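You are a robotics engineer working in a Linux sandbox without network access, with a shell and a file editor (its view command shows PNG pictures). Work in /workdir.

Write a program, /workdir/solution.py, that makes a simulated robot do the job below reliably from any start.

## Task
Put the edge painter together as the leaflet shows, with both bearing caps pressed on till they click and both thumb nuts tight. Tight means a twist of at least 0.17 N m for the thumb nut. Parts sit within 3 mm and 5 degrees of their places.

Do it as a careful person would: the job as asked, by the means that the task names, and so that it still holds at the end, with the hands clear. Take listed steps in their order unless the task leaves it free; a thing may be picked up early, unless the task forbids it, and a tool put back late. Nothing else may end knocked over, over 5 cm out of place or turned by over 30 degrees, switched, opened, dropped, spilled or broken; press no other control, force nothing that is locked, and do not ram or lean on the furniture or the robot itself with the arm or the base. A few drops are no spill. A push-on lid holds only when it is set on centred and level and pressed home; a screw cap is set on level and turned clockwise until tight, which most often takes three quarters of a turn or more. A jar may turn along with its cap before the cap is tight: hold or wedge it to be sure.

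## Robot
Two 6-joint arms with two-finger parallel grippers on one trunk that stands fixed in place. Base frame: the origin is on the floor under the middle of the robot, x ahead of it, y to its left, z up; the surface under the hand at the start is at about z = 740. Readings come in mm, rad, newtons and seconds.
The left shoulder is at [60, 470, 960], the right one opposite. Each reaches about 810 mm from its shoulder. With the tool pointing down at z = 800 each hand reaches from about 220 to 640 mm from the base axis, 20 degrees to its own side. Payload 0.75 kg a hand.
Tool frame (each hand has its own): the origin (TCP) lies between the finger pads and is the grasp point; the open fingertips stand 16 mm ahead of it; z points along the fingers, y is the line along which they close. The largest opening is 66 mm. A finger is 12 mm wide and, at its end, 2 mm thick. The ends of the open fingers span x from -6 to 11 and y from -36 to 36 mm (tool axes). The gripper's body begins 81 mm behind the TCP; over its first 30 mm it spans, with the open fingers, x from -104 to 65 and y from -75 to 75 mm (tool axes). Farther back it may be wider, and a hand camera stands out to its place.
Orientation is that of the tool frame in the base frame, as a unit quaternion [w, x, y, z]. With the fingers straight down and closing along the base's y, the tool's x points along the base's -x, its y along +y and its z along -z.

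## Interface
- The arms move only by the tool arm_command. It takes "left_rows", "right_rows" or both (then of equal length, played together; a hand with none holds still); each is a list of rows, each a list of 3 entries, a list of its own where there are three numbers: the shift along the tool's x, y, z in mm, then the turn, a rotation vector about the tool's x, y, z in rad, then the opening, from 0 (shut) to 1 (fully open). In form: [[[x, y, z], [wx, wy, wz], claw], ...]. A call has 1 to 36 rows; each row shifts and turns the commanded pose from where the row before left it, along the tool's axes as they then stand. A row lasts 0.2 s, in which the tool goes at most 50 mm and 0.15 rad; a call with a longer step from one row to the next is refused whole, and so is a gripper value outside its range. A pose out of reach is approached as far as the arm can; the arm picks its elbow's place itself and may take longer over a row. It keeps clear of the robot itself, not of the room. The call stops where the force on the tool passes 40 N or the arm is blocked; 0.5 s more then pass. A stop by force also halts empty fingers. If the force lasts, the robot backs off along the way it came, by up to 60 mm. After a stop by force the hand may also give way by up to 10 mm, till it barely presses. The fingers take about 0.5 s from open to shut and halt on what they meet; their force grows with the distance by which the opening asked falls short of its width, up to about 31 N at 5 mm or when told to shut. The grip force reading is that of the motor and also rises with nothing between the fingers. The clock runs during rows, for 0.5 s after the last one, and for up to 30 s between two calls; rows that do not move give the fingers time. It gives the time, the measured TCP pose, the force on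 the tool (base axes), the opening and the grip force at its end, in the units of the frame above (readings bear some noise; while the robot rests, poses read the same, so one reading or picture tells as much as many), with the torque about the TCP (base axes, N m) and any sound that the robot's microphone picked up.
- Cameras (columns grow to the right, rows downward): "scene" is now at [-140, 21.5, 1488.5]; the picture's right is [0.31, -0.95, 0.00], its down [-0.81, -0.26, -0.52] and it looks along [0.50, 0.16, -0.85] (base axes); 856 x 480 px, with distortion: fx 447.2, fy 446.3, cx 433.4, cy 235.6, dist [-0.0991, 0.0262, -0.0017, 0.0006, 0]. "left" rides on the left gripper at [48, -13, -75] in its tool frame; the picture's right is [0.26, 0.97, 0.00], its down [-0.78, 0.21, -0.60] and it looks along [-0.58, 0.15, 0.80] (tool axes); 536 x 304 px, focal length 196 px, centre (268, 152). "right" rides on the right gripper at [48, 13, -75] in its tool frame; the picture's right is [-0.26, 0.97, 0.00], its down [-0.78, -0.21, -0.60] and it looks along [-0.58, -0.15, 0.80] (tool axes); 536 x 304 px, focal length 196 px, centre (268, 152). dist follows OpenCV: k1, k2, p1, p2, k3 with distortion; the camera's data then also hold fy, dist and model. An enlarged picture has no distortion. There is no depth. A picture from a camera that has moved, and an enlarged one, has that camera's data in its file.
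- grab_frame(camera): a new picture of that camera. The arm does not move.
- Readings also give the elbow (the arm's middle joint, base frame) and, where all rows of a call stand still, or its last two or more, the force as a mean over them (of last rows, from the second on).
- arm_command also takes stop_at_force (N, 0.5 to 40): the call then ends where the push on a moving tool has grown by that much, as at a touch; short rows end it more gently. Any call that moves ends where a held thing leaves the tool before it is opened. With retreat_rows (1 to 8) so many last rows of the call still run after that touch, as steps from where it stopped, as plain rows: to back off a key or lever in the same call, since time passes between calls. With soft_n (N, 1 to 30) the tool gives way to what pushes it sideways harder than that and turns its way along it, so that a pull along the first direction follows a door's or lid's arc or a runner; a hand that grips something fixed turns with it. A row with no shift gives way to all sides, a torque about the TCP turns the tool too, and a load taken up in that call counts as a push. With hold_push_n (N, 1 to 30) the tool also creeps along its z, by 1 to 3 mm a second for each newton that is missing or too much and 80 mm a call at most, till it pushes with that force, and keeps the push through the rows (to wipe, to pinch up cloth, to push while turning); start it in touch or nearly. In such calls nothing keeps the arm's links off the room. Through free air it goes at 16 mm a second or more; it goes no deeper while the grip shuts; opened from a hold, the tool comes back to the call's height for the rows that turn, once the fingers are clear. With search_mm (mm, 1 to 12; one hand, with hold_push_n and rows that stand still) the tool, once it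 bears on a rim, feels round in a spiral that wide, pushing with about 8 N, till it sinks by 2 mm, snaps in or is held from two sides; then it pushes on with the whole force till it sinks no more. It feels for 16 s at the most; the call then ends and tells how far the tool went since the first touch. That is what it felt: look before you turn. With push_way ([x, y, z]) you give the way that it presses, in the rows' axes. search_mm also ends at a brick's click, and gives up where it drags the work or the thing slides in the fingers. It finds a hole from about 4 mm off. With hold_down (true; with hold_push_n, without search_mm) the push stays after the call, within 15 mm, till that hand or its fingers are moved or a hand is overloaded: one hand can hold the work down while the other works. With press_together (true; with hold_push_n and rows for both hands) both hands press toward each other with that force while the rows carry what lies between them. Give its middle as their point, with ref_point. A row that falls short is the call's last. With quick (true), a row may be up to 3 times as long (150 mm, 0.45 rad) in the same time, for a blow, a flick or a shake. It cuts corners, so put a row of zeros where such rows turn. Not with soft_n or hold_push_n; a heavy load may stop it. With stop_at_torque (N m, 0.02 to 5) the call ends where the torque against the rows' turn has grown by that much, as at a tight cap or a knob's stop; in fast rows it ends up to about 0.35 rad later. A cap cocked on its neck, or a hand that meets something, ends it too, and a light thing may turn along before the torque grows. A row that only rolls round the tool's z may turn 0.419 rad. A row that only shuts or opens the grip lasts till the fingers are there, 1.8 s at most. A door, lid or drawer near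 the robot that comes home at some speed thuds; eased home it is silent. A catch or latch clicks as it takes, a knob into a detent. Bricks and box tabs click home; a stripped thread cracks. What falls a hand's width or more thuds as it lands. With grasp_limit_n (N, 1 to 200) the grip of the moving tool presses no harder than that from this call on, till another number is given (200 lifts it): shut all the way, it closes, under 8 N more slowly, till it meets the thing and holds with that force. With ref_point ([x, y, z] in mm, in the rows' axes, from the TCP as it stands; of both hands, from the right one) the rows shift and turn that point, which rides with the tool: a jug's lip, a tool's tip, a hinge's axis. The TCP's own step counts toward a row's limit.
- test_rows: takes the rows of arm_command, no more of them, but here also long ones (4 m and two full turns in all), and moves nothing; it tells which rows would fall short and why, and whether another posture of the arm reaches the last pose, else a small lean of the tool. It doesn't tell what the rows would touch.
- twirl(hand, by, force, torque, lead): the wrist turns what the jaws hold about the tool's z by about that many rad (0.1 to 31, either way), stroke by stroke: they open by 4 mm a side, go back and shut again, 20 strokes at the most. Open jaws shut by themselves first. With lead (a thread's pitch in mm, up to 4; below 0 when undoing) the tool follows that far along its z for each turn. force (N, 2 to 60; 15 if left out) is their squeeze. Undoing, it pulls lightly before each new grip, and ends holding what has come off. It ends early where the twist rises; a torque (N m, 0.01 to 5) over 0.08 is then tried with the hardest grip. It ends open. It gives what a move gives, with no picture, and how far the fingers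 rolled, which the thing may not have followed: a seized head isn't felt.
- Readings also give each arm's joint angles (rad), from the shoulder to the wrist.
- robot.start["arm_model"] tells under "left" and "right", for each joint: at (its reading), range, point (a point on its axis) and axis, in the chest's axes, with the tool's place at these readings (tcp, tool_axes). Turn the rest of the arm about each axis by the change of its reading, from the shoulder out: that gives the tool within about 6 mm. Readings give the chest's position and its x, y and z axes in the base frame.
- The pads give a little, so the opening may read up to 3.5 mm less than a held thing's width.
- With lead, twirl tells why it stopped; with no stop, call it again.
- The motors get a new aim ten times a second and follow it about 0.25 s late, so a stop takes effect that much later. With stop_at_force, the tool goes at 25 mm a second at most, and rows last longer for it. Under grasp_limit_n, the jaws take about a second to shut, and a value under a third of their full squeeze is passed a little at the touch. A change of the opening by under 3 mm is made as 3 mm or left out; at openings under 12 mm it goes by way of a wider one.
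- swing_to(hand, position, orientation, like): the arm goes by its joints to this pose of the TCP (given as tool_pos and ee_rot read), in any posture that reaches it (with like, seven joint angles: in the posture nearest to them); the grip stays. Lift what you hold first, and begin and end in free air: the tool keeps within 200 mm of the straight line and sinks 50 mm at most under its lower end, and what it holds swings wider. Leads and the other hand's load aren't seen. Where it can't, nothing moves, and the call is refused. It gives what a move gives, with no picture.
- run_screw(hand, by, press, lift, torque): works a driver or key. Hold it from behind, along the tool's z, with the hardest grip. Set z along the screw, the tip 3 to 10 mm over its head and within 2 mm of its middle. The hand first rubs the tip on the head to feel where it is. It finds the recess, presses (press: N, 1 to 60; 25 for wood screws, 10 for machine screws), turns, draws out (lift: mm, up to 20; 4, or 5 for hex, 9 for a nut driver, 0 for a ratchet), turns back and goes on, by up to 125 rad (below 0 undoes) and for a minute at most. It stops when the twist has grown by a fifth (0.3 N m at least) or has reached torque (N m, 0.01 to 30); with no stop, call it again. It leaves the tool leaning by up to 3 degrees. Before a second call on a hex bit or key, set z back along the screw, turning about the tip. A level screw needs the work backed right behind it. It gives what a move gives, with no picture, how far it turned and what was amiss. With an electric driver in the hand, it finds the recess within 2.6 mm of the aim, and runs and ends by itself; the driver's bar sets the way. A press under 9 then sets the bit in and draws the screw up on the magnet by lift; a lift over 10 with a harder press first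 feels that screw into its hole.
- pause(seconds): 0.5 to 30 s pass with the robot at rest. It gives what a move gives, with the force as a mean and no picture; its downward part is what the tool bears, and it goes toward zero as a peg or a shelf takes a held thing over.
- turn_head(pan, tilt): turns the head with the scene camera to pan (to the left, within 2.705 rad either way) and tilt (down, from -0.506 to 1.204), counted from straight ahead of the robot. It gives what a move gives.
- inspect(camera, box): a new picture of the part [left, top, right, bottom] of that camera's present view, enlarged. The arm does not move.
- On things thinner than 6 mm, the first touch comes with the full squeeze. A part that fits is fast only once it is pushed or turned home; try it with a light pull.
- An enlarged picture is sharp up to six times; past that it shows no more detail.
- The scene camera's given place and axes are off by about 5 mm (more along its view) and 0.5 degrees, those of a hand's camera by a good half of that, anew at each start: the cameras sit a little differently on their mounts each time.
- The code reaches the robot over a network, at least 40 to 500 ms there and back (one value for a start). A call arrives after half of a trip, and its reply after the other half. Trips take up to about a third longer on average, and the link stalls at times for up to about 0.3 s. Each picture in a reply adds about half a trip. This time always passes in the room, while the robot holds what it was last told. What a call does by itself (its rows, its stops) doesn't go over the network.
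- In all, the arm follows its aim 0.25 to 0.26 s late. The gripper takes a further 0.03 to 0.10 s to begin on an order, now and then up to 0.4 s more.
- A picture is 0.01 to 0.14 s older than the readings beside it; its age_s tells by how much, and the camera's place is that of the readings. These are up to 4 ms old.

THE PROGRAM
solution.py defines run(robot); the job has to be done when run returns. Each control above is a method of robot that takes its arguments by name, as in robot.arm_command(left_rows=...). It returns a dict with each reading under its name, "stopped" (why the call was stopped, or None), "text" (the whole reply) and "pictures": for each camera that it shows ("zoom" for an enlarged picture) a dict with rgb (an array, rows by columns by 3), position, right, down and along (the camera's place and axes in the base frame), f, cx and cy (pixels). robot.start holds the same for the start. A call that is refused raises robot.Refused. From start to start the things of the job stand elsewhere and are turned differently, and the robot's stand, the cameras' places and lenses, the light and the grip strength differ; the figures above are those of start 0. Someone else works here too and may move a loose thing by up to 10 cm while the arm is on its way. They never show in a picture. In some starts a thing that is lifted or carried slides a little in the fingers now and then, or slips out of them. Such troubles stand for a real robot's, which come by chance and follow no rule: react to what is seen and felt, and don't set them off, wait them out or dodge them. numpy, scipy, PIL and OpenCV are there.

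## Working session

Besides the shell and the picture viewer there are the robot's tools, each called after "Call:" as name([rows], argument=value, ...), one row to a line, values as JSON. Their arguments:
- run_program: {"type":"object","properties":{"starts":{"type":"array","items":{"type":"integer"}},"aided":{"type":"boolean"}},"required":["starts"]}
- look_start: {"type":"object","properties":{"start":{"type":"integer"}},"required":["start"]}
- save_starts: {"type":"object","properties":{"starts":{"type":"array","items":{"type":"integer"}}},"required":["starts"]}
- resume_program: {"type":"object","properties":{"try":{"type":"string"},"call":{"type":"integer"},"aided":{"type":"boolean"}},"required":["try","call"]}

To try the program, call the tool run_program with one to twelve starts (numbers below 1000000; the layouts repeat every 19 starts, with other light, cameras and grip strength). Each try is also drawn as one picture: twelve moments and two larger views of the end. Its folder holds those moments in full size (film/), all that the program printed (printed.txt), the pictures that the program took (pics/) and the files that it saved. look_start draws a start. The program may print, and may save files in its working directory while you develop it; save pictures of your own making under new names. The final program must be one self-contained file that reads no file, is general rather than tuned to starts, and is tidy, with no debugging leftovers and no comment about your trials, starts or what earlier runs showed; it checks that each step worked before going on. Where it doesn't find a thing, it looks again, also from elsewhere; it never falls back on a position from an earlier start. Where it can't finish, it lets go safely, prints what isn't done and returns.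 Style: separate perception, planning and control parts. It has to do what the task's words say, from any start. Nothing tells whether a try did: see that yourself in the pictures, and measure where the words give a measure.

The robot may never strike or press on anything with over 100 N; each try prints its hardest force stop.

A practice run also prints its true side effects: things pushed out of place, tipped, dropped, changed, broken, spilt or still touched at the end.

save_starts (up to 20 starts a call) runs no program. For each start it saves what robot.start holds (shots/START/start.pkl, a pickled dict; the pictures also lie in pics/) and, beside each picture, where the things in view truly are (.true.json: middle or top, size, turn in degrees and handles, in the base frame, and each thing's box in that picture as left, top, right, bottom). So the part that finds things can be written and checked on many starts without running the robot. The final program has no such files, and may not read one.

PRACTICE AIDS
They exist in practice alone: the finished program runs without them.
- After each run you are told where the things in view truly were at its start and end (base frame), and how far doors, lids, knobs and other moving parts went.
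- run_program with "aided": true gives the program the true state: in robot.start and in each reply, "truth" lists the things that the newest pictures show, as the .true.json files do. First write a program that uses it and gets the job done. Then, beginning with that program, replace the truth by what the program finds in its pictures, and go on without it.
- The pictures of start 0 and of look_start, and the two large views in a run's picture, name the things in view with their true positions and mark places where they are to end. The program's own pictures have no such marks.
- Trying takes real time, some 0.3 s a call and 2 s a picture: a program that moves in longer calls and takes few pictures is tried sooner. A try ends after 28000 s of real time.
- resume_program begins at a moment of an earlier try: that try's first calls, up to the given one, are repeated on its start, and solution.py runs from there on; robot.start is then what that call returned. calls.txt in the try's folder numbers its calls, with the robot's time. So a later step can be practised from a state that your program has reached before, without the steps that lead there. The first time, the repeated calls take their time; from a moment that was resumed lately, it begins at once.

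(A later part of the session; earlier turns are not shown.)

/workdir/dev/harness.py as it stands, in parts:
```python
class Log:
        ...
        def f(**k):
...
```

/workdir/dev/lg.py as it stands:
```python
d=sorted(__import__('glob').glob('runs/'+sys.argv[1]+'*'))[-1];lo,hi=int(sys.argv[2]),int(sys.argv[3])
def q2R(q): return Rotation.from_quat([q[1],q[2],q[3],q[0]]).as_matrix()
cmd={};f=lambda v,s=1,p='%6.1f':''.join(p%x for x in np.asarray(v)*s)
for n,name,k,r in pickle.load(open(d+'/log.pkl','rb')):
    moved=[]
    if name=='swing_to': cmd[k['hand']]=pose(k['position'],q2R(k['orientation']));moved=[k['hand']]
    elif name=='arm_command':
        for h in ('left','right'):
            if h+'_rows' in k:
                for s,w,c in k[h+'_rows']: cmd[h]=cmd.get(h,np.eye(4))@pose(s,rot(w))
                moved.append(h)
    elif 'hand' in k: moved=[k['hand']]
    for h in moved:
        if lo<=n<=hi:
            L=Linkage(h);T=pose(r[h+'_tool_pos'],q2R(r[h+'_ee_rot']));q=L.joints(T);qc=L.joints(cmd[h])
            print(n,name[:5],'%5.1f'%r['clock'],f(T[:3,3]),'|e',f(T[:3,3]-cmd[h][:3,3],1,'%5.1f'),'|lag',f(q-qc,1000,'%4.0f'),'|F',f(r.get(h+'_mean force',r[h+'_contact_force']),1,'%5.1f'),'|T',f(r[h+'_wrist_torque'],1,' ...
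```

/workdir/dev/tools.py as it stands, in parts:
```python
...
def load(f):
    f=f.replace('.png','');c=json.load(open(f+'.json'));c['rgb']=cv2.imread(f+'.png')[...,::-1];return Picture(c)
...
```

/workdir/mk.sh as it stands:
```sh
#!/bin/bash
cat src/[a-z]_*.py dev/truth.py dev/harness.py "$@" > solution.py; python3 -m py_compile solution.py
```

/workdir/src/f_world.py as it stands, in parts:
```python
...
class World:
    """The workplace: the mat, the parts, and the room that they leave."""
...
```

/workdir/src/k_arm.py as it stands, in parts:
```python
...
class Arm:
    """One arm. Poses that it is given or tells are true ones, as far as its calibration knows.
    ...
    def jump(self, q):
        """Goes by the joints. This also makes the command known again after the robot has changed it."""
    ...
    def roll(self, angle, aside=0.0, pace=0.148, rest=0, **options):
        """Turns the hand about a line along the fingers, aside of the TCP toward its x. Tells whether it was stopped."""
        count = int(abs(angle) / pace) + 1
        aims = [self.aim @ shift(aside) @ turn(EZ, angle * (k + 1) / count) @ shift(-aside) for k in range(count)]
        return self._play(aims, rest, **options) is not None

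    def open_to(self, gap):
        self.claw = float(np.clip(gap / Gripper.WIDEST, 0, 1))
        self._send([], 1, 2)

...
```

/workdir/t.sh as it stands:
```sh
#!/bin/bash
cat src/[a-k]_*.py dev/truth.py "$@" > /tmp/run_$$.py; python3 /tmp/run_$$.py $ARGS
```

```bash
cd /workdir; grep -vE " look |guess" runs/020_start9/notes.txt | cut -c1-190 | head -190
```

```text
5 mat [486.35  25.63] 0.65
5 found frame [521.17  26.03 739.99] [-0.  0.  1.]
5 found cradle [551.41 172.9  740.  ] [ 0. -0.  1.]
5 found roller [551.41 172.89 764.  ] [ 0. -0.  1.]
5 found deck [ 482.57 -163.63  739.99] [ 0. -0.  1.]
5 found trough [601.95  83.62 740.01] [-0. -0.  1.]
5 found wiper [622.55 -82.44 740.01] [ 0. -0.  1.]
5 found thumb nut [417.93  78.62 746.99] [0. 0. 1.]
5 found thumb nut [345.76   3.69 746.98] [ 0. -0.  1.]
5 found bearing cap [ 327.71 -195.45  744.98] [ 0.  1. -0.]
5 found bearing cap [ 334.76 -102.87  744.98] [-0.  1.  0.]
10 mount left 0.81 [-2.8 2.4 4.0 | 0.2 0.4 0.3]
13 mount left 0.81 [-2.5 2.3 3.9 | 0.1 0.2 0.2]
20 mount left 0.81 [-2.6 2.3 3.8 | 0.1 0.3 0.3]
23 mount left 0.82 [-2.5 2.3 3.8 | 0.1 0.2 0.3]
38 mount right 0.83 [0.8 1.7 -0.5 | -0.5 0.3 -0.2]
41 mount right 0.82 [1.1 1.9 -0.6 | -0.5 0.1 -0.1]
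47 mount right 0.80 [1.0 1.8 -0.7 | -0.5 0.2 -0.1]
50 mount right 0.82 [1.1 1.8 -0.7 | -0.5 0.2 -0.1]
59 MOVE thumb nut left w22 lean 0>0 skew 0 [418.  79.] -> [510. 236.] 
71 at grip thumb nut [-1.1 1.0 -1.4 | 0.5 0.4 0.1]
74 hold thumb nut [0.8 0.1 -0.5 | 0.0 -2.4 -0.0] 0.81 246
79 hold thumb nut [0.0 0.1 -0.1 | 0.3 -0.6 -0.1] 0.80 250
84 release [-0.7 0.0 0.7 | 0.1 0.1 0.1]
89 put down [-1.4 0.6 0.0 | 0.0 0.0 0.3]
89 MOVE frame left w57 lean 30>30 skew 0 [522.  26.] -> [387. 101.] 
98 at grip frame [-1.8 1.5 -4.7 | 0.4 0.4 0.0]
105 dragged [8.9 -2.7 -0.5 | 0.1 -0.3 1.1]
109 MOVE trough left w56 lean 37>37 skew 0 [602.  84.] -> [395.  98.] seat
119 at grip trough [-0.7 1.2 -2.7 | 0.1 0.5 0.5]
122 hold trough [-0.1 0.1 0.4 | 0.5 0.6 -0.0] 0.77 506
127 hold trough [-0.1 0.2 -0.1 | -0.3 -0.6 0.1] 0.78 506
130 hold trough [0.1 -0.1 -0.0 | 0.1 0.0 -0.0] 0.79 510
134 lined up 0.53
138 down trough [0.4 -1.5 32.9 | 0.1 0.0 0.0]
142 hold trough [0.3 0.0 -0.6 | -0.2 2.5 -0.1] 0.80 516
144 lined up 0.45
148 down trough [0.8 -1.6 32.7 | 0.6 0.1 0.1]
152 hold trough [0.5 0.0 -0.4 | -0.0 3.0 -0.1] 0.80 514
154 lined up 0.49
156 entered [-0.6 1.8 -0.4 | -0.2 0.4 0.5]
158 down trough [0.3 -0.5 1.7 | -0.2 -0.1 0.5]
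163 seated trough [-0.3 0.1 0.2 | -0.1 -0.3 0.1] 0.79 396
167 MOVE wiper right w29 lean 30>30 skew 0 [623. -83.] -> [ 552. -144.] 
178 at grip wiper [-2.5 -1.1 -4.4 | -0.0 0.4 0.3]
181 hold wiper [1.9 -0.1 0.0 | -0.3 -1.7 0.0] 0.86 148
187 hold wiper [-1.0 0.0 1.6 | -0.0 -2.5 -0.5] 0.86 148
192 release [1.3 -1.4 -0.1 | -0.2 -0.3 -0.0]
197 put down [0.9 -2.8 -0.2 | 0.2 -0.0 -0.7]
197 MOVE wiper right w17 lean 22>22 skew 0 [ 553. -147.] -> [407.  74.] seat
209 at grip wiper [-2.1 -1.7 -4.3 | -0.6 0.8 -0.1]
212 hold wiper [1.2 -0.2 0.2 | 0.5 -0.9 -0.5] 0.85 146
217 hold wiper [1.6 -0.1 -0.7 | 0.9 2.6 1.6] 0.83 140
220 hold wiper [0.7 -0.4 0.5 | 0.5 3.0 0.5] 0.85 146
222 lined up 0.41
226 down wiper [0.8 1.5 9.2 | 0.8 -0.6 0.2]
230 hold wiper [0.1 -0.1 0.1 | 0.4 -0.2 0.4] 0.84 146
233 lined up 0.51
237 down wiper [1.5 1.9 8.8 | 1.3 0.0 0.0]
241 hold wiper [0.1 -0.2 0.0 | 0.4 0.4 0.1] 0.84 148
249 lined up 0.69
253 down wiper [0.7 2.4 8.9 | 0.9 0.2 0.1]
257 hold wiper [-0.6 0.0 0.1 | 0.2 -1.2 -0.1] 0.84 142
261 lined up 0.33
265 down wiper [1.3 1.5 9.1 | 0.4 0.8 0.1]
269 hold wiper [0.3 -0.1 -0.1 | 0.2 0.6 0.2] 0.84 146
270 lined up 0.43
274 down wiper [0.6 0.6 9.9 | 0.7 -0.4 0.2]
274 TROUBLE the wiper does not go into its place
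281 MOVE wiper right w17 lean 15>14 skew 0 [ 553. -147.] -> [407.  74.] seat
285 hold wiper [0.6 0.1 4.3 | 0.4 3.1 0.6] 0.81 116
288 hold wiper [0.1 -0.1 0.3 | 0.1 0.3 -0.0] 0.81 112
299 lined up 0.77
303 entered [-0.1 1.4 2.0 | 0.7 -1.1 0.3]
306 down wiper [1.0 2.2 7.7 | 0.9 -0.7 0.1]
309 hold wiper [-0.3 0.0 -0.5 | 0.2 0.4 0.1] 0.75 110
315 lined up 0.37
319 down wiper [0.7 1.9 8.7 | 0.6 -1.0 0.1]
323 hold wiper [0.3 -0.2 2.4 | -0.1 -0.2 0.6] 0.79 114
331 lined up 0.44
335 entered [0.1 1.7 2.5 | 0.1 -0.0 0.0]
338 down wiper [-0.7 1.5 7.6 | 0.3 -0.1 -0.2]
342 hold wiper [-0.1 -0.0 0.4 | 0.3 0.3 -0.3] 0.79 114
344 lined up 0.33
348 down wiper [0.3 1.7 6.5 | 0.8 -0.6 0.1]
352 hold wiper [-0.0 -0.1 0.1 | 0.1 -0.0 -0.1] 0.79 114
361 lined up 0.21
365 down wiper [-1.0 1.4 6.8 | 0.0 -0.1 0.1]
365 TROUBLE the wiper does not go into its place
371 MOVE wiper right w17 lean 15>15 skew 0 [ 553. -147.] -> [ 413. -185.] 
374 hold wiper [-0.2 -0.0 -0.4 | 0.1 -0.4 -0.1] 0.81 114
380 release [0.9 2.0 3.7 | 0.5 -0.3 0.0]
385 put down [-4.0 -2.4 -0.0 | -0.0 -0.0 2.0]
385 MOVE wiper right w17 lean 22>22 skew 0 [ 409. -187.] -> [407.  74.] seat
392 sought wiper [-0.2 6.4 -0.1 | 0.0 -0.0 0.3] 0.83 168
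396 at grip wiper [-0.0 0.7 0.2 | -0.2 -0.8 -0.3]
399 hold wiper [1.3 -0.2 0.5 | -0.1 -1.6 -0.3] 0.86 110
405 hold wiper [-0.6 0.1 3.1 | 0.3 -0.4 0.5] 0.82 100
408 hold wiper [-0.0 -0.2 0.2 | -0.1 0.2 -0.3] 0.82 100
408 lined up 0.34
412 down wiper [0.2 1.5 9.7 | 0.5 -0.4 0.6]
416 hold wiper [0.1 0.0 -0.2 | 0.5 0.0 -0.3] 0.82 100
419 lined up 0.32
423 down wiper [0.6 0.8 10.1 | 0.1 -0.4 0.0]
427 hold wiper [-0.2 -0.0 0.1 | -0.0 -0.1 -0.1] 0.83 100
429 lined up 0.44
433 down wiper [-0.2 1.6 9.7 | 0.0 0.0 0.4]
437 hold wiper [-0.1 -0.0 -0.0 | 0.0 -0.2 -0.0] 0.82 100
440 lined up 0.27
442 entered [0.7 -0.2 -1.5 | -0.0 0.2 0.1]
444 down wiper [0.9 0.8 -0.1 | 0.2 -0.1 -0.0]
449 seated wiper [0.3 1.9 1.6 | 4.5 -2.3 0.4] 0.84 160
452 seated wiper [0.1 0.1 -0.0 | -0.5 -0.8 -0.3] 0.83 306
456 MOVE roller left w24 lean 7>0 skew 0 [550. 173.] -> [395.  98.] seat
466 at grip roller [-1.2 -0.3 -1.6 | 0.2 0.4 -0.0]
469 hold roller [-0.3 -0.2 0.7 | -1.0 1.1 2.9] 0.70 162
474 hold roller [1.0 0.2 0.5 | 1.2 0.3 -2.4] 0.73 176
477 hold roller [0.0 0.1 0.2 | -0.2 2.7 -0.2] 0.80 176
483 lined up 0.49
485 entered [-0.6 0.7 -1.5 | 1.7 0.9 -0.3]
488 down roller [-0.6 1.3 1.5 | 0.3 0.4 -0.3]
493 seated roller [0.9 0.5 1.3 | 1.0 6.1 -0.3] 0.81 256
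500 rest bearing cap 0.81 [-0.  1. -0.]
500 holes [14.5  14.27 14.15 14.3 ] 0.62 1.02
503 holes [12.44 12.43 18.26 17.65] 0.53 0.70
503 MOVE bearing cap right w30 lean 52>37 skew 0 [ 328. -196.] -> [416. 109.] seat
514 at grip bearing cap [0.2 -0.5 -1.2 | -0.3 0.3 0.6]
517 hold bearing cap [0.3 -0.2 1.8 | 0.3 -0.4 -0.1] 0.86 194
522 hold bearing cap [1.3 0.0 0.0 | -0.1 -0.4 0.2] 0.83 196
525 hold bearing cap [0.1 -0.1 -0.5 | 0.1 -0.2 -0.0] 0.82 196
527 lined up 0.44
531 entered [1.2 0.5 1.7 | 0.5 0.5 0.8]
534 down bearing cap [1.3 1.1 2.4 | 0.3 -0.4 0.2]
535 EXTRA arm_command None {'heard': 'snap'}
535 pressed 18 -0.94 snap
540 seated bearing cap [0.0 -0.2 -0.1 | -0.6 0.2 0.6] 0.83 276
547 rest bearing cap 0.82 [-0.  1. -0.]
547 holes [15.62 15.29 15.62 15.03] 0.55 1.04
550 holes [ 5.75  6.31 16.07 16.35] 0.56 0.39
550 MOVE bearing cap right w30 lean 37>52 skew 0 [ 335. -103.] -> [352. -65.] 
559 at grip bearing cap [0.4 -0.9 -0.1 | -0.8 -0.2 0.3]
562 hold bearing cap [1.5 -0.1 0.0 | -1.0 0.4 -0.1] 0.82 212
566 hold bearing cap [-0.3 -0.1 0.6 | -0.3 -0.2 -0.1] 0.80 210
569 release [-1.3 -0.9 -0.9 | -0.1 -0.0 0.5]
574 put down [-3.6 -2.0 -0.2 | -0.0 -0.0 -0.8]
574 MOVE bearing cap left w30 lean 15>14 skew 0 [348. -67.] -> [374.  89.] seat
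586 at grip bearing cap [0.8 0.4 0.4 | 0.2 0.3 0.0]
589 hold bearing cap [-1.0 -0.0 0.8 | -0.1 0.2 0.3] 0.87 192
594 hold bearing cap [2.1 0.2 -0.4 | 0.1 -0.1 -0.0] 0.86 200
597 hold bearing cap [0.0 0.0 -0.0 | 0.0 -0.1 0.0] 0.86 200
599 lined up 0.22
602 entered [0.2 0.2 0.7 | 0.7 -0.4 -0.2]
604 down bearing cap [0.3 0.1 -0.1 | 0.2 -0.0 0.1]
605 EXTRA arm_command None {'heard': 'snap'}
605 pressed 18 -0.53 snap
610 seated bearing cap [0.0 -0.1 0.2 | 0.0 -0.0 -0.3] 0.80 276
614 MOVE deck right w34 lean 0>0 skew 0 [ 483. -163.] -> [ 312. -146.] 
623 at grip deck [-0.5 0.6 -0.3 | 0.2 0.2 -0.2]
626 hold deck [1.8 -0.1 0.0 | -0.1 0.2 -0.1] 0.83 421
631 hold deck [0.0 0.0 0.1 | 0.2 -0.1 -0.1] 0.84 421
636 release [0.5 -0.3 -0.2 | -0.0 0.1 -0.3]
641 put down [0.5 -1.9 0.0 | 0.0 0.0 -0.3]
641 MOVE deck left w34 lean 29>29 skew 0 [ 313. -147.] -> [395.  99.] seat
652 at grip deck [-0.5 1.6 -2.1 | -0.1 -0.1 0.3]
655 hold deck [0.6 0.1 -0.2 | 0.3 0.0 0.1] 0.83 470
660 hold deck [0.1 -0.0 -0.3 | 0.2 -0.0 -0.2] 0.84 473
663 hold deck [-0.3 -0.0 0.1 | 0.3 0.1 -0.1] 0.84 473
666 lined up 0.44
668 entered [-0.3 1.2 0.7 | 0.1 0.2 0.1]
670 down deck [0.5 0.1 1.4 | -0.0 0.3 0.3]
675 seated deck [0.3 0.5 0.3 | 0.7 0.1 -0.3] 0.84 550
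679 MOVE thumb nut left w22 lean 0>0 skew 0 [508. 237.] -> [343. 141.] seat
690 at grip thumb nut [-0.1 -0.7 -0.0 | -0.1 0.1 0.0]
693 hold thumb nut [1.4 0.1 -0.6 | 0.2 -2.4 0.0] 0.80 240
698 hold thumb nut [-0.0 -0.0 -0.2 | -0.5 -0.1 -0.0] 0.83 238
701 hold thumb nut [-0.0 0.0 -0.0 | 0.3 0.4 0.0] 0.82 240
702 lined up 0.48
706 down thumb nut [0.2 -1.8 5.6 | -0.2 0.5 -0.1]
710 hold thumb nut [-0.0 0.0 -0.4 | -0.5 3.0 0.0] 0.81 242
718 lined up 0.73
720 entered [-0.1 1.0 -0.9 | 1.2 0.3 -0.1]
723 down thumb nut [0.2 1.2 0.1 | 0.2 0.2 0.0]
728 seated thumb nut [0.8 -0.0 1.8 | -0.6 2.6 0.2] 0.79 336
736 seated thumb nut [-0.5 -0.2 0.9 | 0.1 -2.6 -1.0] 0.78 344
739 at nut [-1.1 -1.4 -0.9 | 0.1 0.1 0.5] 7.25
741 stroke False -2.64 -0.01 20.90
745 seated thumb nut [-0.5 -0.2 0.8 | 0.2 -2.4 -3.0] 0.81 344
748 at nut [-0.6 -0.8 -0.4 | 0.4 0.3 0.0] 7.21
750 stroke False -2.65 0.01 20.50
754 seated thumb nut [-0.3 -0.0 0.3 | 0.8 -2.5 3.4] 0.81 344
```

View /workdir/runs/020_start9/film.png

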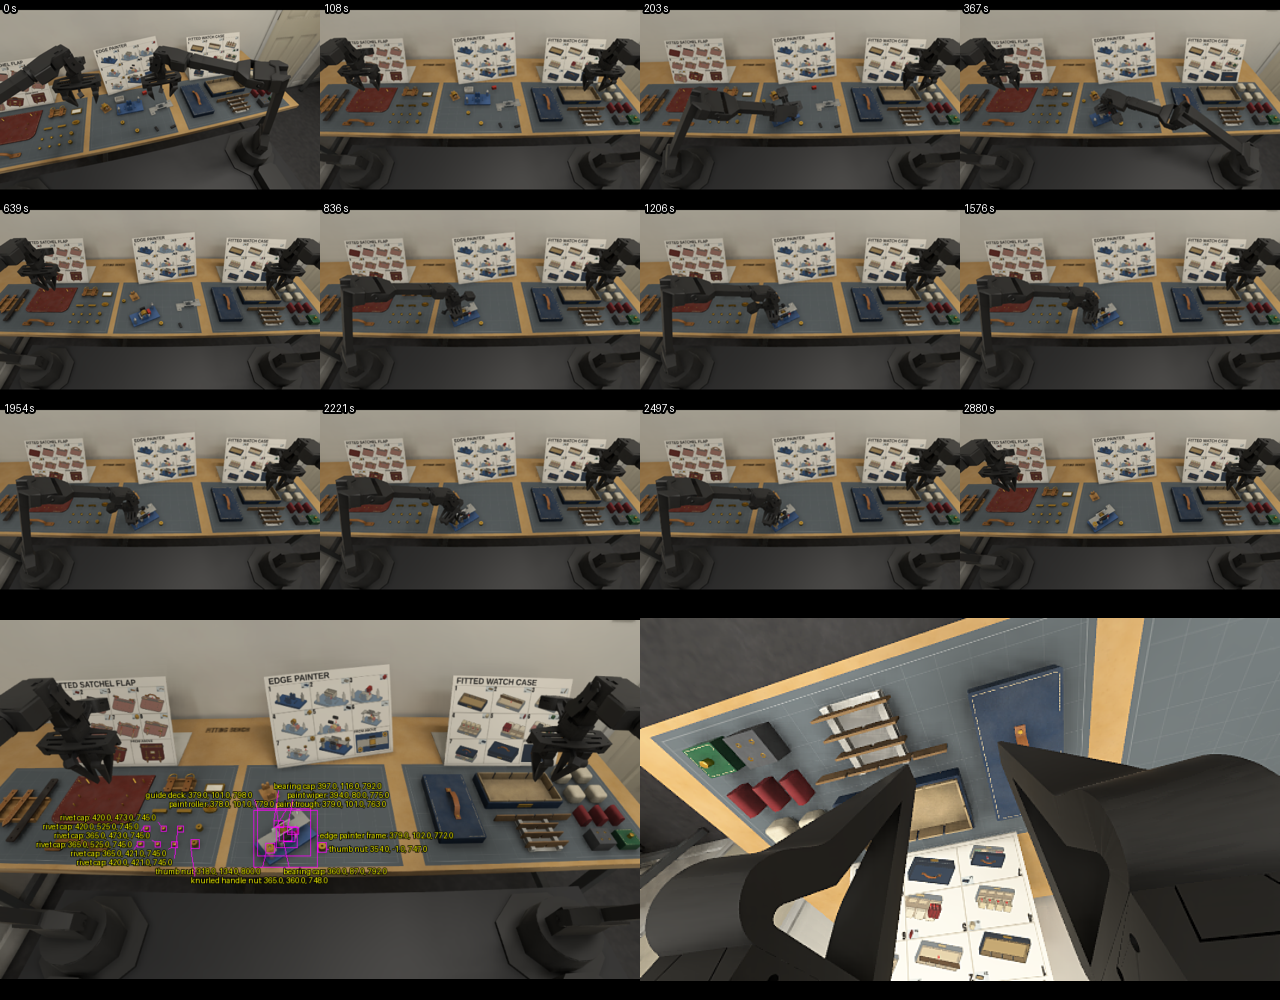

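```bash
cd /workdir && grep -E "stroke|twists|at nut|EXTRA|TROUBLE" runs/020_start9/notes.txt | awk '$1>735' | cut -c1-260 | head -60; ARGS="020 131 158" ./t.sh dev/lg.py; ARGS="020 221 237" ./t.sh dev/lg.py
```

```text
739 at nut [-1.1 -1.4 -0.9 | 0.1 0.1 0.5] 7.25
741 stroke False -2.64 -0.01 20.90
748 at nut [-0.6 -0.8 -0.4 | 0.4 0.3 0.0] 7.21
750 stroke False -2.65 0.01 20.50
757 at nut [-0.0 -0.3 -0.2 | 0.5 0.5 -0.4] 6.70
759 stroke False -2.65 -0.00 20.50
765 at nut [0.4 -0.8 0.3 | 0.5 0.8 -1.0] 6.12
767 stroke False -2.66 0.06 20.50
773 at nut [0.9 -0.5 0.7 | 0.4 1.0 -0.6] 5.49
775 stroke False -2.68 0.03 20.50
784 at nut [-0.2 -1.2 0.3 | 0.8 1.3 -1.4] 4.71
786 stroke False -2.68 0.03 20.50
796 at nut [1.2 -2.1 1.0 | 1.3 1.8 -1.9] 3.96
798 stroke False -2.69 0.01 20.50
805 at nut [-1.4 0.5 -3.1 | 0.7 1.7 -1.3] 3.37
807 stroke False -2.68 0.02 20.50
816 at nut [0.4 -0.8 0.5 | -0.3 0.3 -2.2] 2.38
818 EXTRA arm_command stopped in row 6 (left hand): the torque grew by the amount asked; the commanded pose is now the measured one {}
819 stroke True 1.92 -0.07 20.50
830 at nut [-0.6 -0.0 -0.8 | 0.3 1.2 0.9] 2.17
845 twists [0.06 0.11 0.07 0.13 0.13 0.19 0.24 0.24 0.22 0.16 0.09 0.13 0.09 0.04] 20.90
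845 stroke False 1.95 0.04 20.90
853 at nut [0.1 -1.0 0.9 | 0.2 1.2 0.8] 1.63
855 EXTRA arm_command stopped in row 3 (left hand): the torque grew by the amount asked; the commanded pose is now the measured one {}
856 stroke True 2.36 0.03 20.50
867 at nut [0.6 -0.5 -1.1 | 0.2 1.9 1.1] 1.92
883 twists [0.13 0.08 0.06 0.06 0.1  0.16 0.19 0.18 0.17 0.17 0.13 0.1  0.15 0.03 0.09] 20.90
883 stroke False 1.90 0.09 20.90
891 at nut [0.4 -0.9 1.0 | 0.3 1.8 0.0] 1.26
893 EXTRA arm_command stopped in row 3 (left hand): the torque grew by the amount asked; the commanded pose is now the measured one {}
894 stroke True 2.31 -0.02 20.50
903 at nut [0.9 -1.4 0.1 | 1.0 1.1 0.4] 1.32
919 twists [0.15 0.09 0.09 0.05 0.08 0.11 0.17 0.23 0.24 0.19 0.13 0.09 0.09 0.1  0.01] 20.50
919 stroke False 1.91 0.01 20.50
919 TROUBLE the thumb nut does not get tight
942 at nut [0.0 -0.7 -1.4 | -0.1 0.1 0.7] 0.80
944 EXTRA arm_command stopped in row 4 (left hand): the torque grew by the amount asked; the commanded pose is now the measured one {}
945 stroke True 2.28 0.02 20.50
952 at nut [-0.7 -0.7 -0.9 | 0.2 0.5 0.2] 0.83
969 twists [0.13 0.13 0.08 0.04 0.07 0.12 0.16 0.23 0.19 0.19 0.14 0.17 0.09 0.05 0.11 0.03] 20.50
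969 stroke False 1.85 0.03 20.50
976 at nut [0.6 0.1 1.0 | 0.3 0.5 0.1] 0.42
978 EXTRA arm_command stopped in row 3 (left hand): the torque grew by the amount asked; the commanded pose is now the measured one {}
979 stroke True 2.30 0.03 20.50
984 at nut [1.6 -1.2 1.1 | 0.2 0.5 1.0] 0.61
1001 twists [0.17 0.15 0.03 0.07 0.05 0.09 0.1  0.19 0.24 0.22 0.18 0.16 0.08 0.1  0.04 0.03] 20.50
1001 stroke False 1.86 0.03 20.50
1010 at nut [1.2 -1.2 0.2 | 0.2 1.0 0.7] 0.58
1012 EXTRA arm_command stopped in row 4 (left hand): the torque grew by the amount asked; the commanded pose is now the measured one {}
1013 stroke True 2.28 0.01 20.50
1020 at nut [-0.1 -0.6 0.8 | 0.6 1.3 -0.5] 0.59
1038 twists [0.15 0.15 0.1  0.03 0.01 0.07 0.16 0.21 0.2  0.1  0.17 0.2  0.14 0.1  0.08 0.06 0.09] 20.50
1038 stroke False 1.79 0.09 20.50
1047 at nut [-0.1 0.4 -1.4 | 1.1 1.8 0.2] 0.38
1049 EXTRA arm_command stopped in row 4 (left hand): the torque grew by the amount asked; the commanded pose is now the measured one {}
1050 stroke True 2.27 0.02 20.50
1057 at nut [-0.0 -0.2 -0.5 | 1.2 2.1 -0.2] 0.33
1074 twists [0.14 0.13 0.09 0.07 0.03 0.06 0.15 0.21 0.21 0.21 0.16 0.18 0.09 0.1  0.08 0.03] 20.90
1074 stroke False 1.83 0.03 20.90
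1082 at nut [-0.5 0.4 -2.6 | 0.8 0.5 0.3] 0.16
131 arm_c 186.0  398.1  91.0 811.0 |e  -3.9  3.4-11.9 |lag    4  19  10  -3  -3   3 |F  -1.2 -0.2 -1.1 |T  -0.04 -0.02  0.00 |g 55.1 
132 arm_c 186.8  398.0  91.5 810.5 |e  -5.2  4.7-16.8 |lag    3  29   7   6   1   2 |F  -0.4  0.7 -0.5 |T  -0.02  0.00 -0.02 |g 55.1 
133 arm_c 187.6  398.3  91.3 811.4 |e  -3.6  4.5-11.5 |lag   -0  18   7  10   1  -3 |F  -1.5  2.2 -0.8 |T  -0.06  0.00  0.00 |g 55.1 
134 arm_c 188.3  398.5  91.3 811.5 |e  -4.8  4.4-16.3 |lag    4  28   8   1  -1   6 |F  -0.8  1.1 -0.7 |T  -0.01 -0.03 -0.08 |g 55.1 
135 arm_c 189.1  398.4  90.9 811.4 |e  -2.3  3.0 -6.6 |lag    0   7  11   1  -5   4 |F  -0.4 -0.6 -0.1 |T   0.07 -0.03 -0.02 |g 55.1 
136 arm_c 190.2  398.0  91.6 808.4 |e  -1.4  1.3 -0.4 |lag   -0  -4   7   4  -2  -0 |F  -1.5  2.2  5.7 |T   0.06  0.10  0.06 |g 55.1 
137 arm_c 191.2  398.1  91.4 808.4 |e  -0.8  0.2  3.1 |lag    2  -8   5  -2   3   0 |F  -2.9  3.2  9.7 |T  -0.05  0.15 -0.04 |g 55.1 
138 arm_c 192.2  398.5  91.3 807.6 |e   0.2 -0.9  5.8 |lag    3 -12   4  -7   3   1 |F  -2.9  1.1 10.9 |T   0.04  0.18  0.06 |g 55.1 
139 arm_c 192.9  398.8  91.3 807.8 |e  -4.0  6.0-20.5 |lag    0  37   5   4  -1   0 |F   1.5 -2.1 -0.6 |T   0.00  0.01 -0.01 |g 55.1 
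140 arm_c 193.9  399.1  90.9 810.9 |e  -4.3  5.5-23.0 |lag    1  48  -4   7   8  -4 |F   1.6 -3.6 -1.4 |T   0.04 -0.04  0.01 |g 55.1 
143 arm_c 195.4  399.4  89.1 815.3 |e  -2.1  3.7-12.6 |lag   -2  20   7   4  -7   0 |F  -0.1  1.5 -0.6 |T  -0.08  0.03 -0.03 |g 55.1 
144 arm_c 196.1  399.1  90.1 815.7 |e  -3.4  4.6-17.0 |lag    1  29   9  -1  -5   7 |F   0.3  0.7 -0.4 |T  -0.06 -0.03 -0.08 |g 55.1 
145 arm_c 196.9  399.1  89.7 815.6 |e  -2.0  2.5 -6.4 |lag    1   9   7   1  -2   3 |F   0.4 -0.2  0.7 |T   0.08 -0.01  0.06 |g 55.1 
146 arm_c 198.5  398.1  91.6 807.9 |e  -1.0  0.6  0.6 |lag   -0  -5   5   4  -2   1 |F  -3.4  4.5  7.4 |T  -0.08  0.12 -0.05 |g 55.1 
147 arm_c 199.4  398.4  91.4 807.7 |e  -0.2 -0.6  3.9 |lag    2 -10   5  -4  -1   2 |F  -3.7  3.6 11.6 |T  -0.12  0.13 -0.08 |g 55.1 
148 arm_c 200.4  398.7  91.3 806.9 |e   0.7 -1.7  6.6 |lag    3 -12   2  -8   3   3 |F  -3.0  5.1 13.0 |T  -0.18  0.11 -0.05 |g 55.1 
149 arm_c 201.2  398.9  91.3 807.1 |e  -4.1  5.7-21.2 |lag    1  40   4   3  -0  -1 |F   0.6 -1.2 -0.9 |T  -0.05  0.03  0.01 |g 55.1 
150 arm_c 202.1  397.8  91.5 810.0 |e  -5.4  5.6-23.9 |lag    2  43   7   8  -6  -6 |F   1.6 -3.5 -2.1 |T   0.09  0.02  0.07 |g 55.1 
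153 arm_c 203.4  399.1  90.0 815.8 |e  -2.1  4.2-13.0 |lag   -3  19  10   5 -10  -1 |F   0.5 -0.6 -1.2 |T  -0.07  0.06 -0.02 |g 55.1 
154 arm_c 204.2  399.1  91.0 816.0 |e  -2.3  4.8-16.3 |lag    0  30   8  -5  -4   5 |F   0.2  0.9 -0.6 |T  -0.08 -0.04 -0.05 |g 55.1 
155 arm_c 205.1  399.1  90.7 815.9 |e  -2.1  2.7 -6.6 |lag   -0   8   8   3  -4   1 |F  -0.2 -0.1  0.6 |T   0.03 -0.01  0.02 |g 55.1 
156 arm_c 206.7  396.9  94.8 802.0 |e  -2.2  2.7 -5.0 |lag    1   5   9   1  -2   7 |F  -0.4  1.2  0.6 |T   0.06  0.03  0.02 |g 55.1 
157 arm_c 208.6  397.8  92.4 775.4 |e  -2.2  5.6 -2.9 |lag   -2   1   8  12   9  -3 |F  -6.4  9.5  8.8 |T  -0.07  0.04 -0.10 |g 54.7 
158 arm_c 210.0  397.7  92.5 775.5 |e  -1.9  3.6 -7.3 |lag    0  12   7  -2  -1   1 |F  -3.6  4.0  5.8 |T  -0.10  0.00 -0.09 |g 54.7 
221 arm_c 291.6  407.6  64.4 819.5 |e  -3.8 -4.7-20.7 |lag    2  29   6  -3   5   5 |F   0.3  1.6 -0.7 |T  -0.07  0.03  0.00 |g 16.0 
222 arm_c 292.3  408.0  65.4 819.7 |e  -4.5 -6.8-29.4 |lag   -0  36  19   3  -3  -1 |F  -0.5  0.0 -0.5 |T   0.04 -0.03  0.02 |g 16.0 
223 arm_c 293.1  408.0  65.7 819.7 |e  -2.2 -2.9 -9.6 |lag   -0  11   5   4   4  -2 |F  -3.7 -5.2  0.4 |T   0.07 -0.02  0.01 |g 16.0 
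224 arm_c 295.4  405.1  60.3 791.7 |e  -1.0 -1.2 -2.4 |lag    0  -1  10  -0  -4   2 |F  -0.5 -1.6  3.7 |T  -0.04  0.07 -0.01 |g 16.0 
225 arm_c 296.4  405.2  60.3 791.6 |e  -0.4 -0.4  0.9 |lag    0  -6   9   0  -4   2 |F  -2.7 -3.4  5.9 |T   0.08  0.03  0.03 |g 16.0 
226 arm_c 297.4  405.6  60.5 791.1 |e   0.4  0.5  3.8 |lag   -0 -12  13  -1 -10   2 |F  -1.6 -2.1  7.0 |T   0.10 -0.03  0.01 |g 16.0 
227 arm_c 298.1  405.9  61.0 791.3 |e  -2.5 -4.1-11.9 |lag   -0  15   7   2   3  -1 |F   0.8  0.7  4.2 |T  -0.06  0.05 -0.03 |g 16.0 
228 arm_c 299.1  405.6  59.9 793.5 |e  -2.2 -4.5-11.3 |lag   -0   6  23  -2  -9   6 |F  -2.7 -5.2 -0.3 |T   0.06 -0.06  0.03 |g 16.0 
231 arm_c 300.3  405.7  61.8 793.6 |e  -4.4 -5.2-24.2 |lag    1  36   3   2   3   3 |F   3.2  4.0  1.1 |T  -0.07 -0.03 -0.04 |g 16.0 
232 arm_c 301.1  405.5  59.7 791.6 |e  -3.4 -4.4-21.8 |lag   -1  31   6   6  -5  -0 |F   2.2  5.6  1.9 |T   0.00  0.03  0.02 |g 16.0 
233 arm_c 301.8  405.4  59.4 791.8 |e  -2.4 -3.5-14.4 |lag    0  21   4   1  -1  -1 |F   0.3  0.4  2.0 |T   0.16 -0.08 -0.02 |g 16.0 
234 arm_c 302.6  405.3  59.7 792.0 |e  -2.5 -3.1 -9.1 |lag    0  12   4   3   6  -3 |F  -3.0 -4.5  1.0 |T   0.06 -0.05  0.01 |g 16.0 
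235 arm_c 303.8  405.4  60.2 791.5 |e  -1.4 -0.9 -2.0 |lag    1  -2   9   1  -3  -3 |F  -0.3 -0.3  3.7 |T  -0.09  0.05 -0.04 |g 16.0 
236 arm_c 304.7  405.6  60.2 791.3 |e  -0.8 -0.1  1.4 |lag   -0  -6   7   3  -1   1 |F  -2.7 -3.4  6.7 |T   0.03  0.04  0.00 |g 16.0 
237 arm_c 305.7  406.3  60.8 790.9 |e   0.4  1.3  4.5 |lag   -0 -10   7   2  -7   0 |F  -0.3  1.9  9.9 |T  -0.08  0.13 -0.03 |g 16.0 
```

```bash
cd /workdir && cat > dev/nut.py <<'E'
d=sorted(__import__('glob').glob('runs/'+sys.argv[1]+'*'))[-1];lo,hi=int(sys.argv[2]),int(sys.argv[3]);last=None
for n,name,k,r in pickle.load(open(d+'/log.pkl','rb')):
    if lo<=n<=hi and name=='grab_frame' and r.get('truth'):
        s=str([(t['name'][:3],t['centre'],t['yaw'],t.get('tilt')) for t in r['truth'] if ('thumb' in t['name'] and t['centre'][2]>760) or 'painter frame' in t['name']])
        if s!=last: print(n,s)
        last=s
E
ARGS="020 720 1150" ./t.sh dev/nut.py; ARGS="020 826 847" ./t.sh dev/lg.py;  ARGS="020 213 221" ./t.sh dev/lg.py; python3 - <<'E'
import pickle
L=pickle.load(open('/workdir/runs/020_start9/log.pkl','rb'))
print([ (n,r.get('left_finger_force')) for n,name,k,r in L if 828<=n<=846])
print([t for t in L[840][3].get('truth',[])][:1], [t for t in L[849][3].get('truth',[]) if 'thumb' in t['name']])
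E
```

```text
727 [('edg', [404.0, 93.0, 772.0], -65.0, 0), ('thu', [352.0, 137.0, 806.0], 38.0, 0)]
744 [('edg', [403.0, 93.0, 772.0], -64.0, 0), ('thu', [350.0, 136.0, 806.0], 94.0, 0)]
753 [('edg', [402.0, 93.0, 772.0], -63.0, 0), ('thu', [349.0, 136.0, 805.0], 149.0, 0)]
762 [('edg', [402.0, 93.0, 772.0], -63.0, 0), ('thu', [349.0, 136.0, 804.0], -155.0, 0)]
770 [('edg', [401.0, 93.0, 772.0], -63.0, 0), ('thu', [348.0, 135.0, 803.0], -97.0, 0)]
778 [('edg', [401.0, 93.0, 772.0], -63.0, 0), ('thu', [348.0, 135.0, 803.0], -38.0, 0)]
789 [('edg', [401.0, 93.0, 772.0], -62.0, 0), ('thu', [347.0, 135.0, 802.0], 22.0, 0)]
801 [('edg', [400.0, 92.0, 772.0], -61.0, 0), ('thu', [346.0, 133.0, 801.0], 81.0, 0)]
810 [('edg', [399.0, 93.0, 772.0], -61.0, 0), ('thu', [344.0, 134.0, 800.0], 142.0, 0)]
822 [('edg', [399.0, 94.0, 772.0], -62.0, 0), ('thu', [345.0, 135.0, 800.0], 105.0, 0)]
848 [('edg', [399.0, 94.0, 772.0], -61.0, 0), ('thu', [344.0, 135.0, 800.0], 102.0, 0)]
859 [('edg', [398.0, 94.0, 772.0], -61.0, 0), ('thu', [344.0, 134.0, 800.0], 102.0, 0)]
886 [('edg', [398.0, 94.0, 772.0], -61.0, 0), ('thu', [344.0, 135.0, 800.0], 101.0, 0)]
924 [('edg', [398.0, 94.0, 772.0], -61.0, 0), ('thu', [344.0, 135.0, 800.0], 100.0, 0)]
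948 [('edg', [398.0, 94.0, 772.0], -61.0, 0), ('thu', [343.0, 135.0, 800.0], 100.0, 0)]
972 [('edg', [397.0, 94.0, 772.0], -61.0, 0), ('thu', [343.0, 135.0, 800.0], 99.0, 0)]
1004 [('edg', [397.0, 94.0, 772.0], -61.0, 0), ('thu', [343.0, 135.0, 800.0], 98.0, 0)]
1041 [('edg', [397.0, 94.0, 772.0], -61.0, 0), ('thu', [342.0, 135.0, 800.0], 98.0, 0)]
1053 [('edg', [397.0, 95.0, 772.0], -60.0, 0), ('thu', [342.0, 135.0, 800.0], 98.0, 0)]
1077 [('edg', [397.0, 95.0, 772.0], -60.0, 0), ('thu', [341.0, 134.0, 800.0], 97.0, 0)]
1088 [('edg', [396.0, 95.0, 772.0], -60.0, 0), ('thu', [341.0, 134.0, 800.0], 98.0, 0)]
1126 [('edg', [396.0, 95.0, 772.0], -60.0, 0), ('thu', [340.0, 134.0, 800.0], 96.0, 0)]
1137 [('edg', [396.0, 95.0, 772.0], -60.0, 0), ('thu', [340.0, 134.0, 800.0], 97.0, 0)]
826 arm_c 997.0  342.8 137.2 814.1 |e  -4.6  2.1 -9.5 |lag    6  19   5  -2   1   6 |F   0.2  0.9  0.0 |T  -0.05 -0.02  0.05 |g 31.5 
827 arm_c 997.7  343.8 138.5 814.4 |e  -4.9  4.1-13.5 |lag    2  27   7   0   0  -0 |F  -1.0  0.8 -1.7 |T  -0.04 -0.06  0.02 |g 31.5 
828 arm_c 998.5  344.1 137.6 814.2 |e  -1.7  1.6 -5.2 |lag    0  11   1   1   1  -2 |F  -0.9  0.8 -0.1 |T  -0.06 -0.03 -0.01 |g 31.5 
829 arm_c 999.5  343.4 138.2 812.7 |e  -1.8  1.5 -3.8 |lag    1   6   4  -1  -1   0 |F  -1.4  1.9  0.2 |T  -0.05 -0.05  0.01 |g 31.5 
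830 arm_c 1000.2  342.9 138.1 812.4 |e  -3.9  4.0-12.0 |lag    0  25   5   1   1  -4 |F   0.3  0.4 -0.9 |T   0.05  0.03 -0.02 |g 31.5 
831 arm_c 1001.4  343.3 138.1 812.6 |e  -3.5  4.0-11.8 |lag   -2  26   2   4   5  -7 |F   0.5  0.2 -0.0 |T   0.09 -0.10 -0.03 |g 20.9 
832 arm_c 1002.3  343.6 137.8 812.5 |e  -3.4  3.7-11.9 |lag   -1  25   4   3   0  10 |F   0.6 -0.8  2.3 |T   0.10  0.02  0.06 |g 20.9 
833 arm_c 1003.3  343.5 138.3 812.6 |e  -3.6  4.2-11.8 |lag   -0  24   5  -0   1   3 |F   1.0  0.2 -1.0 |T  -0.06 -0.07  0.11 |g 20.9 
834 arm_c 1004.3  343.7 138.4 812.6 |e  -3.6  4.3-11.8 |lag   -1  24   5   2   2   6 |F   0.1  1.9  0.3 |T   0.03 -0.14  0.07 |g 20.5 
835 arm_c 1005.2  344.0 138.6 812.7 |e  -3.5  4.4-11.7 |lag   -2  23   6   4  -0   4 |F   1.4 -0.7  0.2 |T   0.08 -0.11  0.13 |g 20.5 
836 arm_c 1006.2  344.1 138.7 812.7 |e  -3.6  4.5-11.7 |lag   -1  23   6   1   1  13 |F  -1.2  0.5 -0.3 |T   0.06 -0.14  0.13 |g 20.5 
837 arm_c 1007.1  344.3 138.7 812.8 |e  -3.5  4.5-11.6 |lag   -2  23   6   3   2  10 |F  -0.9  0.4  0.1 |T   0.04 -0.13  0.19 |g 20.5 
838 arm_c 1008.1  344.4 138.8 812.8 |e  -3.6  4.7-11.6 |lag   -0  22   7  -2  -0  24 |F  -0.4  0.7  0.4 |T   0.02 -0.08  0.24 |g 20.5 
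839 arm_c 1009.1  344.6 138.8 812.9 |e  -3.6  4.7-11.5 |lag   -2  21   9   2  -2  18 |F   0.0  0.4  0.5 |T   0.06 -0.10  0.24 |g 20.5 
840 arm_c 1010.0  344.8 138.9 812.9 |e  -3.6  4.8-11.5 |lag   -0  21   8  -3  -1  23 |F  -0.8 -0.2  0.3 |T  -0.08 -0.13  0.22 |g 20.9 
841 arm_c 1011.0  345.1 139.0 813.0 |e  -3.4  5.0-11.4 |lag   -1  21  10  -1  -3  14 |F  -0.3  1.3 -0.1 |T   0.01 -0.10  0.16 |g 20.9 
842 arm_c 1012.0  345.4 139.3 813.0 |e  -3.3  5.3-11.4 |lag   -3  21  10   1  -2   8 |F  -0.3  0.6 -0.4 |T   0.05 -0.15  0.09 |g 20.9 
843 arm_c 1013.0  345.6 139.3 813.3 |e  -3.3  5.4-11.1 |lag   -3  20   9   1   0  11 |F   0.5  1.0 -0.4 |T  -0.02 -0.14  0.13 |g 20.9 
844 arm_c 1014.0  345.7 139.1 813.4 |e  -3.3  5.2-11.0 |lag   -3  21   7   3   2   9 |F  -1.9  1.8 -1.7 |T  -0.04 -0.14  0.09 |g 20.9 
845 arm_c 1014.9  345.8 138.6 813.5 |e  -3.4  4.8-10.9 |lag   -3  20   9   3  -2   2 |F  -1.1  2.5 -0.1 |T   0.00 -0.12  0.04 |g 20.9 
846 arm_c 1016.1  345.7 138.6 813.8 |e  -3.5  4.8-10.6 |lag   -2  21   5   2   5   0 |F  -1.4  1.6 -1.0 |T  -0.05 -0.02  0.02 |g 30.8 
847 arm_c 1017.3  345.7 138.4 814.0 |e  -3.5  4.6-10.4 |lag   -1  20   7   0   2  -2 |F  -1.7  0.1 -1.7 |T  -0.07 -0.06 -0.01 |g 30.8 
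213 arm_c 283.8  549.1-161.3 757.4 |e  -6.4 -4.0-26.4 |lag    0  47  -4   4  -1  -5 |F   3.3  2.6 -0.4 |T   0.07 -0.13  0.04 |g 16.0 
214 arm_c 285.1  548.9-160.9 792.2 |e  -9.6 -6.2-34.4 |lag    0  54   7   5   4  -1 |F  -0.2 -1.1 -1.1 |T   0.07 -0.07  0.04 |g 16.0 
215 arm_c 288.5  405.2  58.8 811.6 |e  -1.1 -1.6 -4.5 |lag   -1   2  10   6  -5  -5 |F   1.0  0.7  0.8 |T  -0.07  0.06  0.00 |g 16.0 
218 arm_c 290.1  404.6  60.5 793.3 |e  -3.5 -3.3 -9.2 |lag    2   6  16  -1  -3  -1 |F  -3.0 -6.2  0.8 |T   0.09 -0.07  0.01 |g 16.0 
221 arm_c 291.6  407.6  64.4 819.5 |e  -3.8 -4.7-20.7 |lag    2  29   6  -3   5   5 |F   0.3  1.6 -0.7 |T  -0.07  0.03  0.00 |g 16.0 
[(828, 0.0), (829, 0.2), (830, 0.0), (831, 23.3), (832, 24.1), (833, 24.2), (834, 24.0), (835, 24.1), (836, 23.8), (837, 23.7), (838, 23.4), (839, 24.2), (840, 24.3), (841, 23.7), (842, 24.1), (843, 23.6), (844, 23.8), (845, 23.9), (846, 0.1)]
[{'name': 'edge painter frame', 'centre': [399.0, 94.0, 772.0], 'size': [160.0, 84.0, 65.0], 'yaw': -61.0, 'tilt': 0, 'foot_top_z': [740.0, 805.0]}] [{'name': 'thumb nut', 'centre': [354.0, -1.0, 747.0], 'size': [22.0, 22.0, 14.0], 'yaw': 53.0, 'tilt': 0, 'foot_top_z': [740.0, 754.0]}, {'name': 'thumb nut', 'centre': [344.0, 135.0, 800.0], 'size': [22.0, 22.0, 14.0], 'yaw': 102.0, 'tilt': 0, 'foot_top_z': [793.0, 807.0]}]
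```

```bash
cd /workdir && cat > dev/x1.py <<'E'
def yaw(robot):
    t=robot.grab_frame(camera='left')['truth']
    n=[x for x in t if 'thumb' in x['name'] and x['centre'][2]>760][0];f=[x for x in t if 'painter frame' in x['name']][0]
    return (n['yaw']-f['yaw'])%360,f['yaw']
def main(robot):
    w=World();st=dict(robot.start);st['pictures']=robot.grab_frame(camera='left')['pictures'];robot.start=st
    arm=Arm(robot,w,'left');arm.claw=31/66;arm.jump(arm.q)
    print('start',yaw(robot));arm.open_to(0)
    for k in range(14):
        tw=[]
        for j in range(4):
            arm.roll(0.025,2.0,rest=1);tw.append(arm.twist)
        print('%.2f'%arm.q[5],np.array(tw),yaw(robot),arm.gap)
    for name,pace,ang in (('medium',0.148,1.5),('fast',0.4,2.0)):
        arm.roll(ang,0.0,pace,rest=1);print(name,arm.twist,yaw(robot),arm.gap)
    arm.open_to(31);arm.roll(arm.q[5]-2.6,0,0.4,1)
    r=robot.twirl(hand='left',by=2,force=60,torque=0.3);print(r['text'][:300]);print('twirl',yaw(robot))
E
./mk.sh dev/x1.py
```

```text
(no output)
```

Call:
resume_program(try="020_start9", call=816, aided=true)

```text
start 9: the program ran to its end; ended at 1057 s after 83 calls; force stops 0; side effects: none; picture: runs/021_start9/film.png
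truly, at the start (base frame, mm): edge painter frame middle [530.0, 20.0, 772.0], turned -90.0 degrees; paint trough middle [611.0, 77.0, 751.0], turned -88.0 degrees; paint roller middle [560.0, 167.0, 764.0], turned -61.0 degrees; paint wiper middle [630.0, -89.0, 751.0], turned 17.0 degrees; guide deck middle [490.0, -169.0, 748.0], turned 96.0 degrees; bearing cap middle [343.0, -108.0, 745.0], turned 18.0 degrees; bearing cap middle [335.0, -200.0, 745.0], turned 106.0 degrees; thumb nut middle [354.0, -1.0, 747.0], turned 53.0 degrees; thumb nut middle [427.0, 73.0, 747.0], turned -30.0 degrees; knurled handle nut middle [365.0, 360.0, 748.0], turned -90.0 degrees; knurled handle nut middle [420.0, 360.0, 748.0], turned -90.0 degrees; case lid middle [490.0, -400.0, 767.0], turned 0.0 degrees; roller cradle middle [560.0, 167.0, 754.0], turned -61.0 degrees; oval turn lock middle [495.0, 345.0, 749.0], turned -90.0 degrees; rivet cap middle [365.0, 421.0, 745.0], turned -90.0 degrees; rivet cap middle [420.0, 421.0, 745.0], turned -90.0 degrees
truly, at the end (base frame, mm): edge painter frame middle [423.0, 86.0, 772.0], turned -67.0 degrees; paint trough middle [423.0, 86.0, 763.0], turned -67.0 degrees; paint roller middle [422.0, 86.0, 779.0], turned 113.0 degrees; paint wiper middle [432.0, 62.0, 775.0], turned -67.0 degrees; guide deck middle [423.0, 86.0, 798.0], turned 113.0 degrees; bearing cap middle [402.0, 77.0, 792.0], turned 113.0 degrees; thumb nut middle [354.0, -1.0, 747.0], turned 53.0 degrees; thumb nut middle [373.0, 132.0, 800.0], turned 88.0 degrees; roller cradle middle [558.0, 168.0, 754.0], turned -61.0 degrees; knurled handle nut middle [365.0, 360.0, 748.0], turned -90.0 degrees; knurled handle nut middle [420.0, 360.0, 748.0], turned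 -90.0 degrees; oval turn lock middle [495.0, 345.0, 749.0], turned -90.0 degrees; rivet cap middle [365.0, 421.0, 745.0], turned -90.0 degrees; rivet cap middle [420.0, 421.0, 745.0], turned -90.0 degrees; strap keeper middle [485.0, 425.0, 744.0], turned -90.0 degrees; short divider middle [340.0, -640.0, 762.0], turned -90.0 degrees
start (203.0, -61.0)
2.51 [0.05 0.01 0.05 0.04] (199.0, -61.0) 20.5
2.40 [ 0.04 -0.02  0.02 -0.01] (193.0, -61.0) 20.5
2.31 [ 0.02 -0.    0.01  0.05] (188.0, -61.0) 20.5
2.21 [0.04 0.07 0.05 0.11] (182.0, -61.0) 20.5
2.11 [0.06 0.09 0.14 0.06] (177.0, -61.0) 20.5
2.02 [0.11 0.11 0.1  0.12] (173.0, -61.0) 20.5
1.91 [0.12 0.15 0.12 0.17] (169.0, -61.0) 20.5
1.82 [0.17 0.21 0.24 0.24] (166.0, -61.0) 20.5
1.72 [0.21 0.28 0.21 0.19] (164.0, -61.0) 20.9
1.61 [0.21 0.21 0.18 0.13] (163.0, -61.0) 20.9
1.51 [0.14 0.13 0.1  0.11] (163.0, -61.0) 20.9
1.41 [0.13 0.08 0.09 0.07] (163.0, -61.0) 20.5
1.30 [0.07 0.1  0.08 0.07] (162.0, -61.0) 20.5
1.23 [0.19 0.18 0.21 0.24] (162.0, -61.0) 20.5
medium 0.32059863686860096 (155.0, -61.0) 11.0
fast 0.01893072763426639 (155.0, -60.0) 0.0
clock: 1057.3
left_tool_pos: [346.6, 142.9, 815.2]
left_ee_rot: [0.005, 0.771, -0.637, -0.004]
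left_contact_force: [-1.0, 0.8, -0.4]
left_mean force: [-0.77, 0.66, -0.53]
left_wrist_torque: [-0.07, -0.06, 0.01]
left_finger_gap: 0.0
left_finger_force: 18.8
left_joint angles: [0.846, 0.499, 0.0, 1.714
twirl (155.0, -67.0)
calls 83 clock 1057 real 46
```

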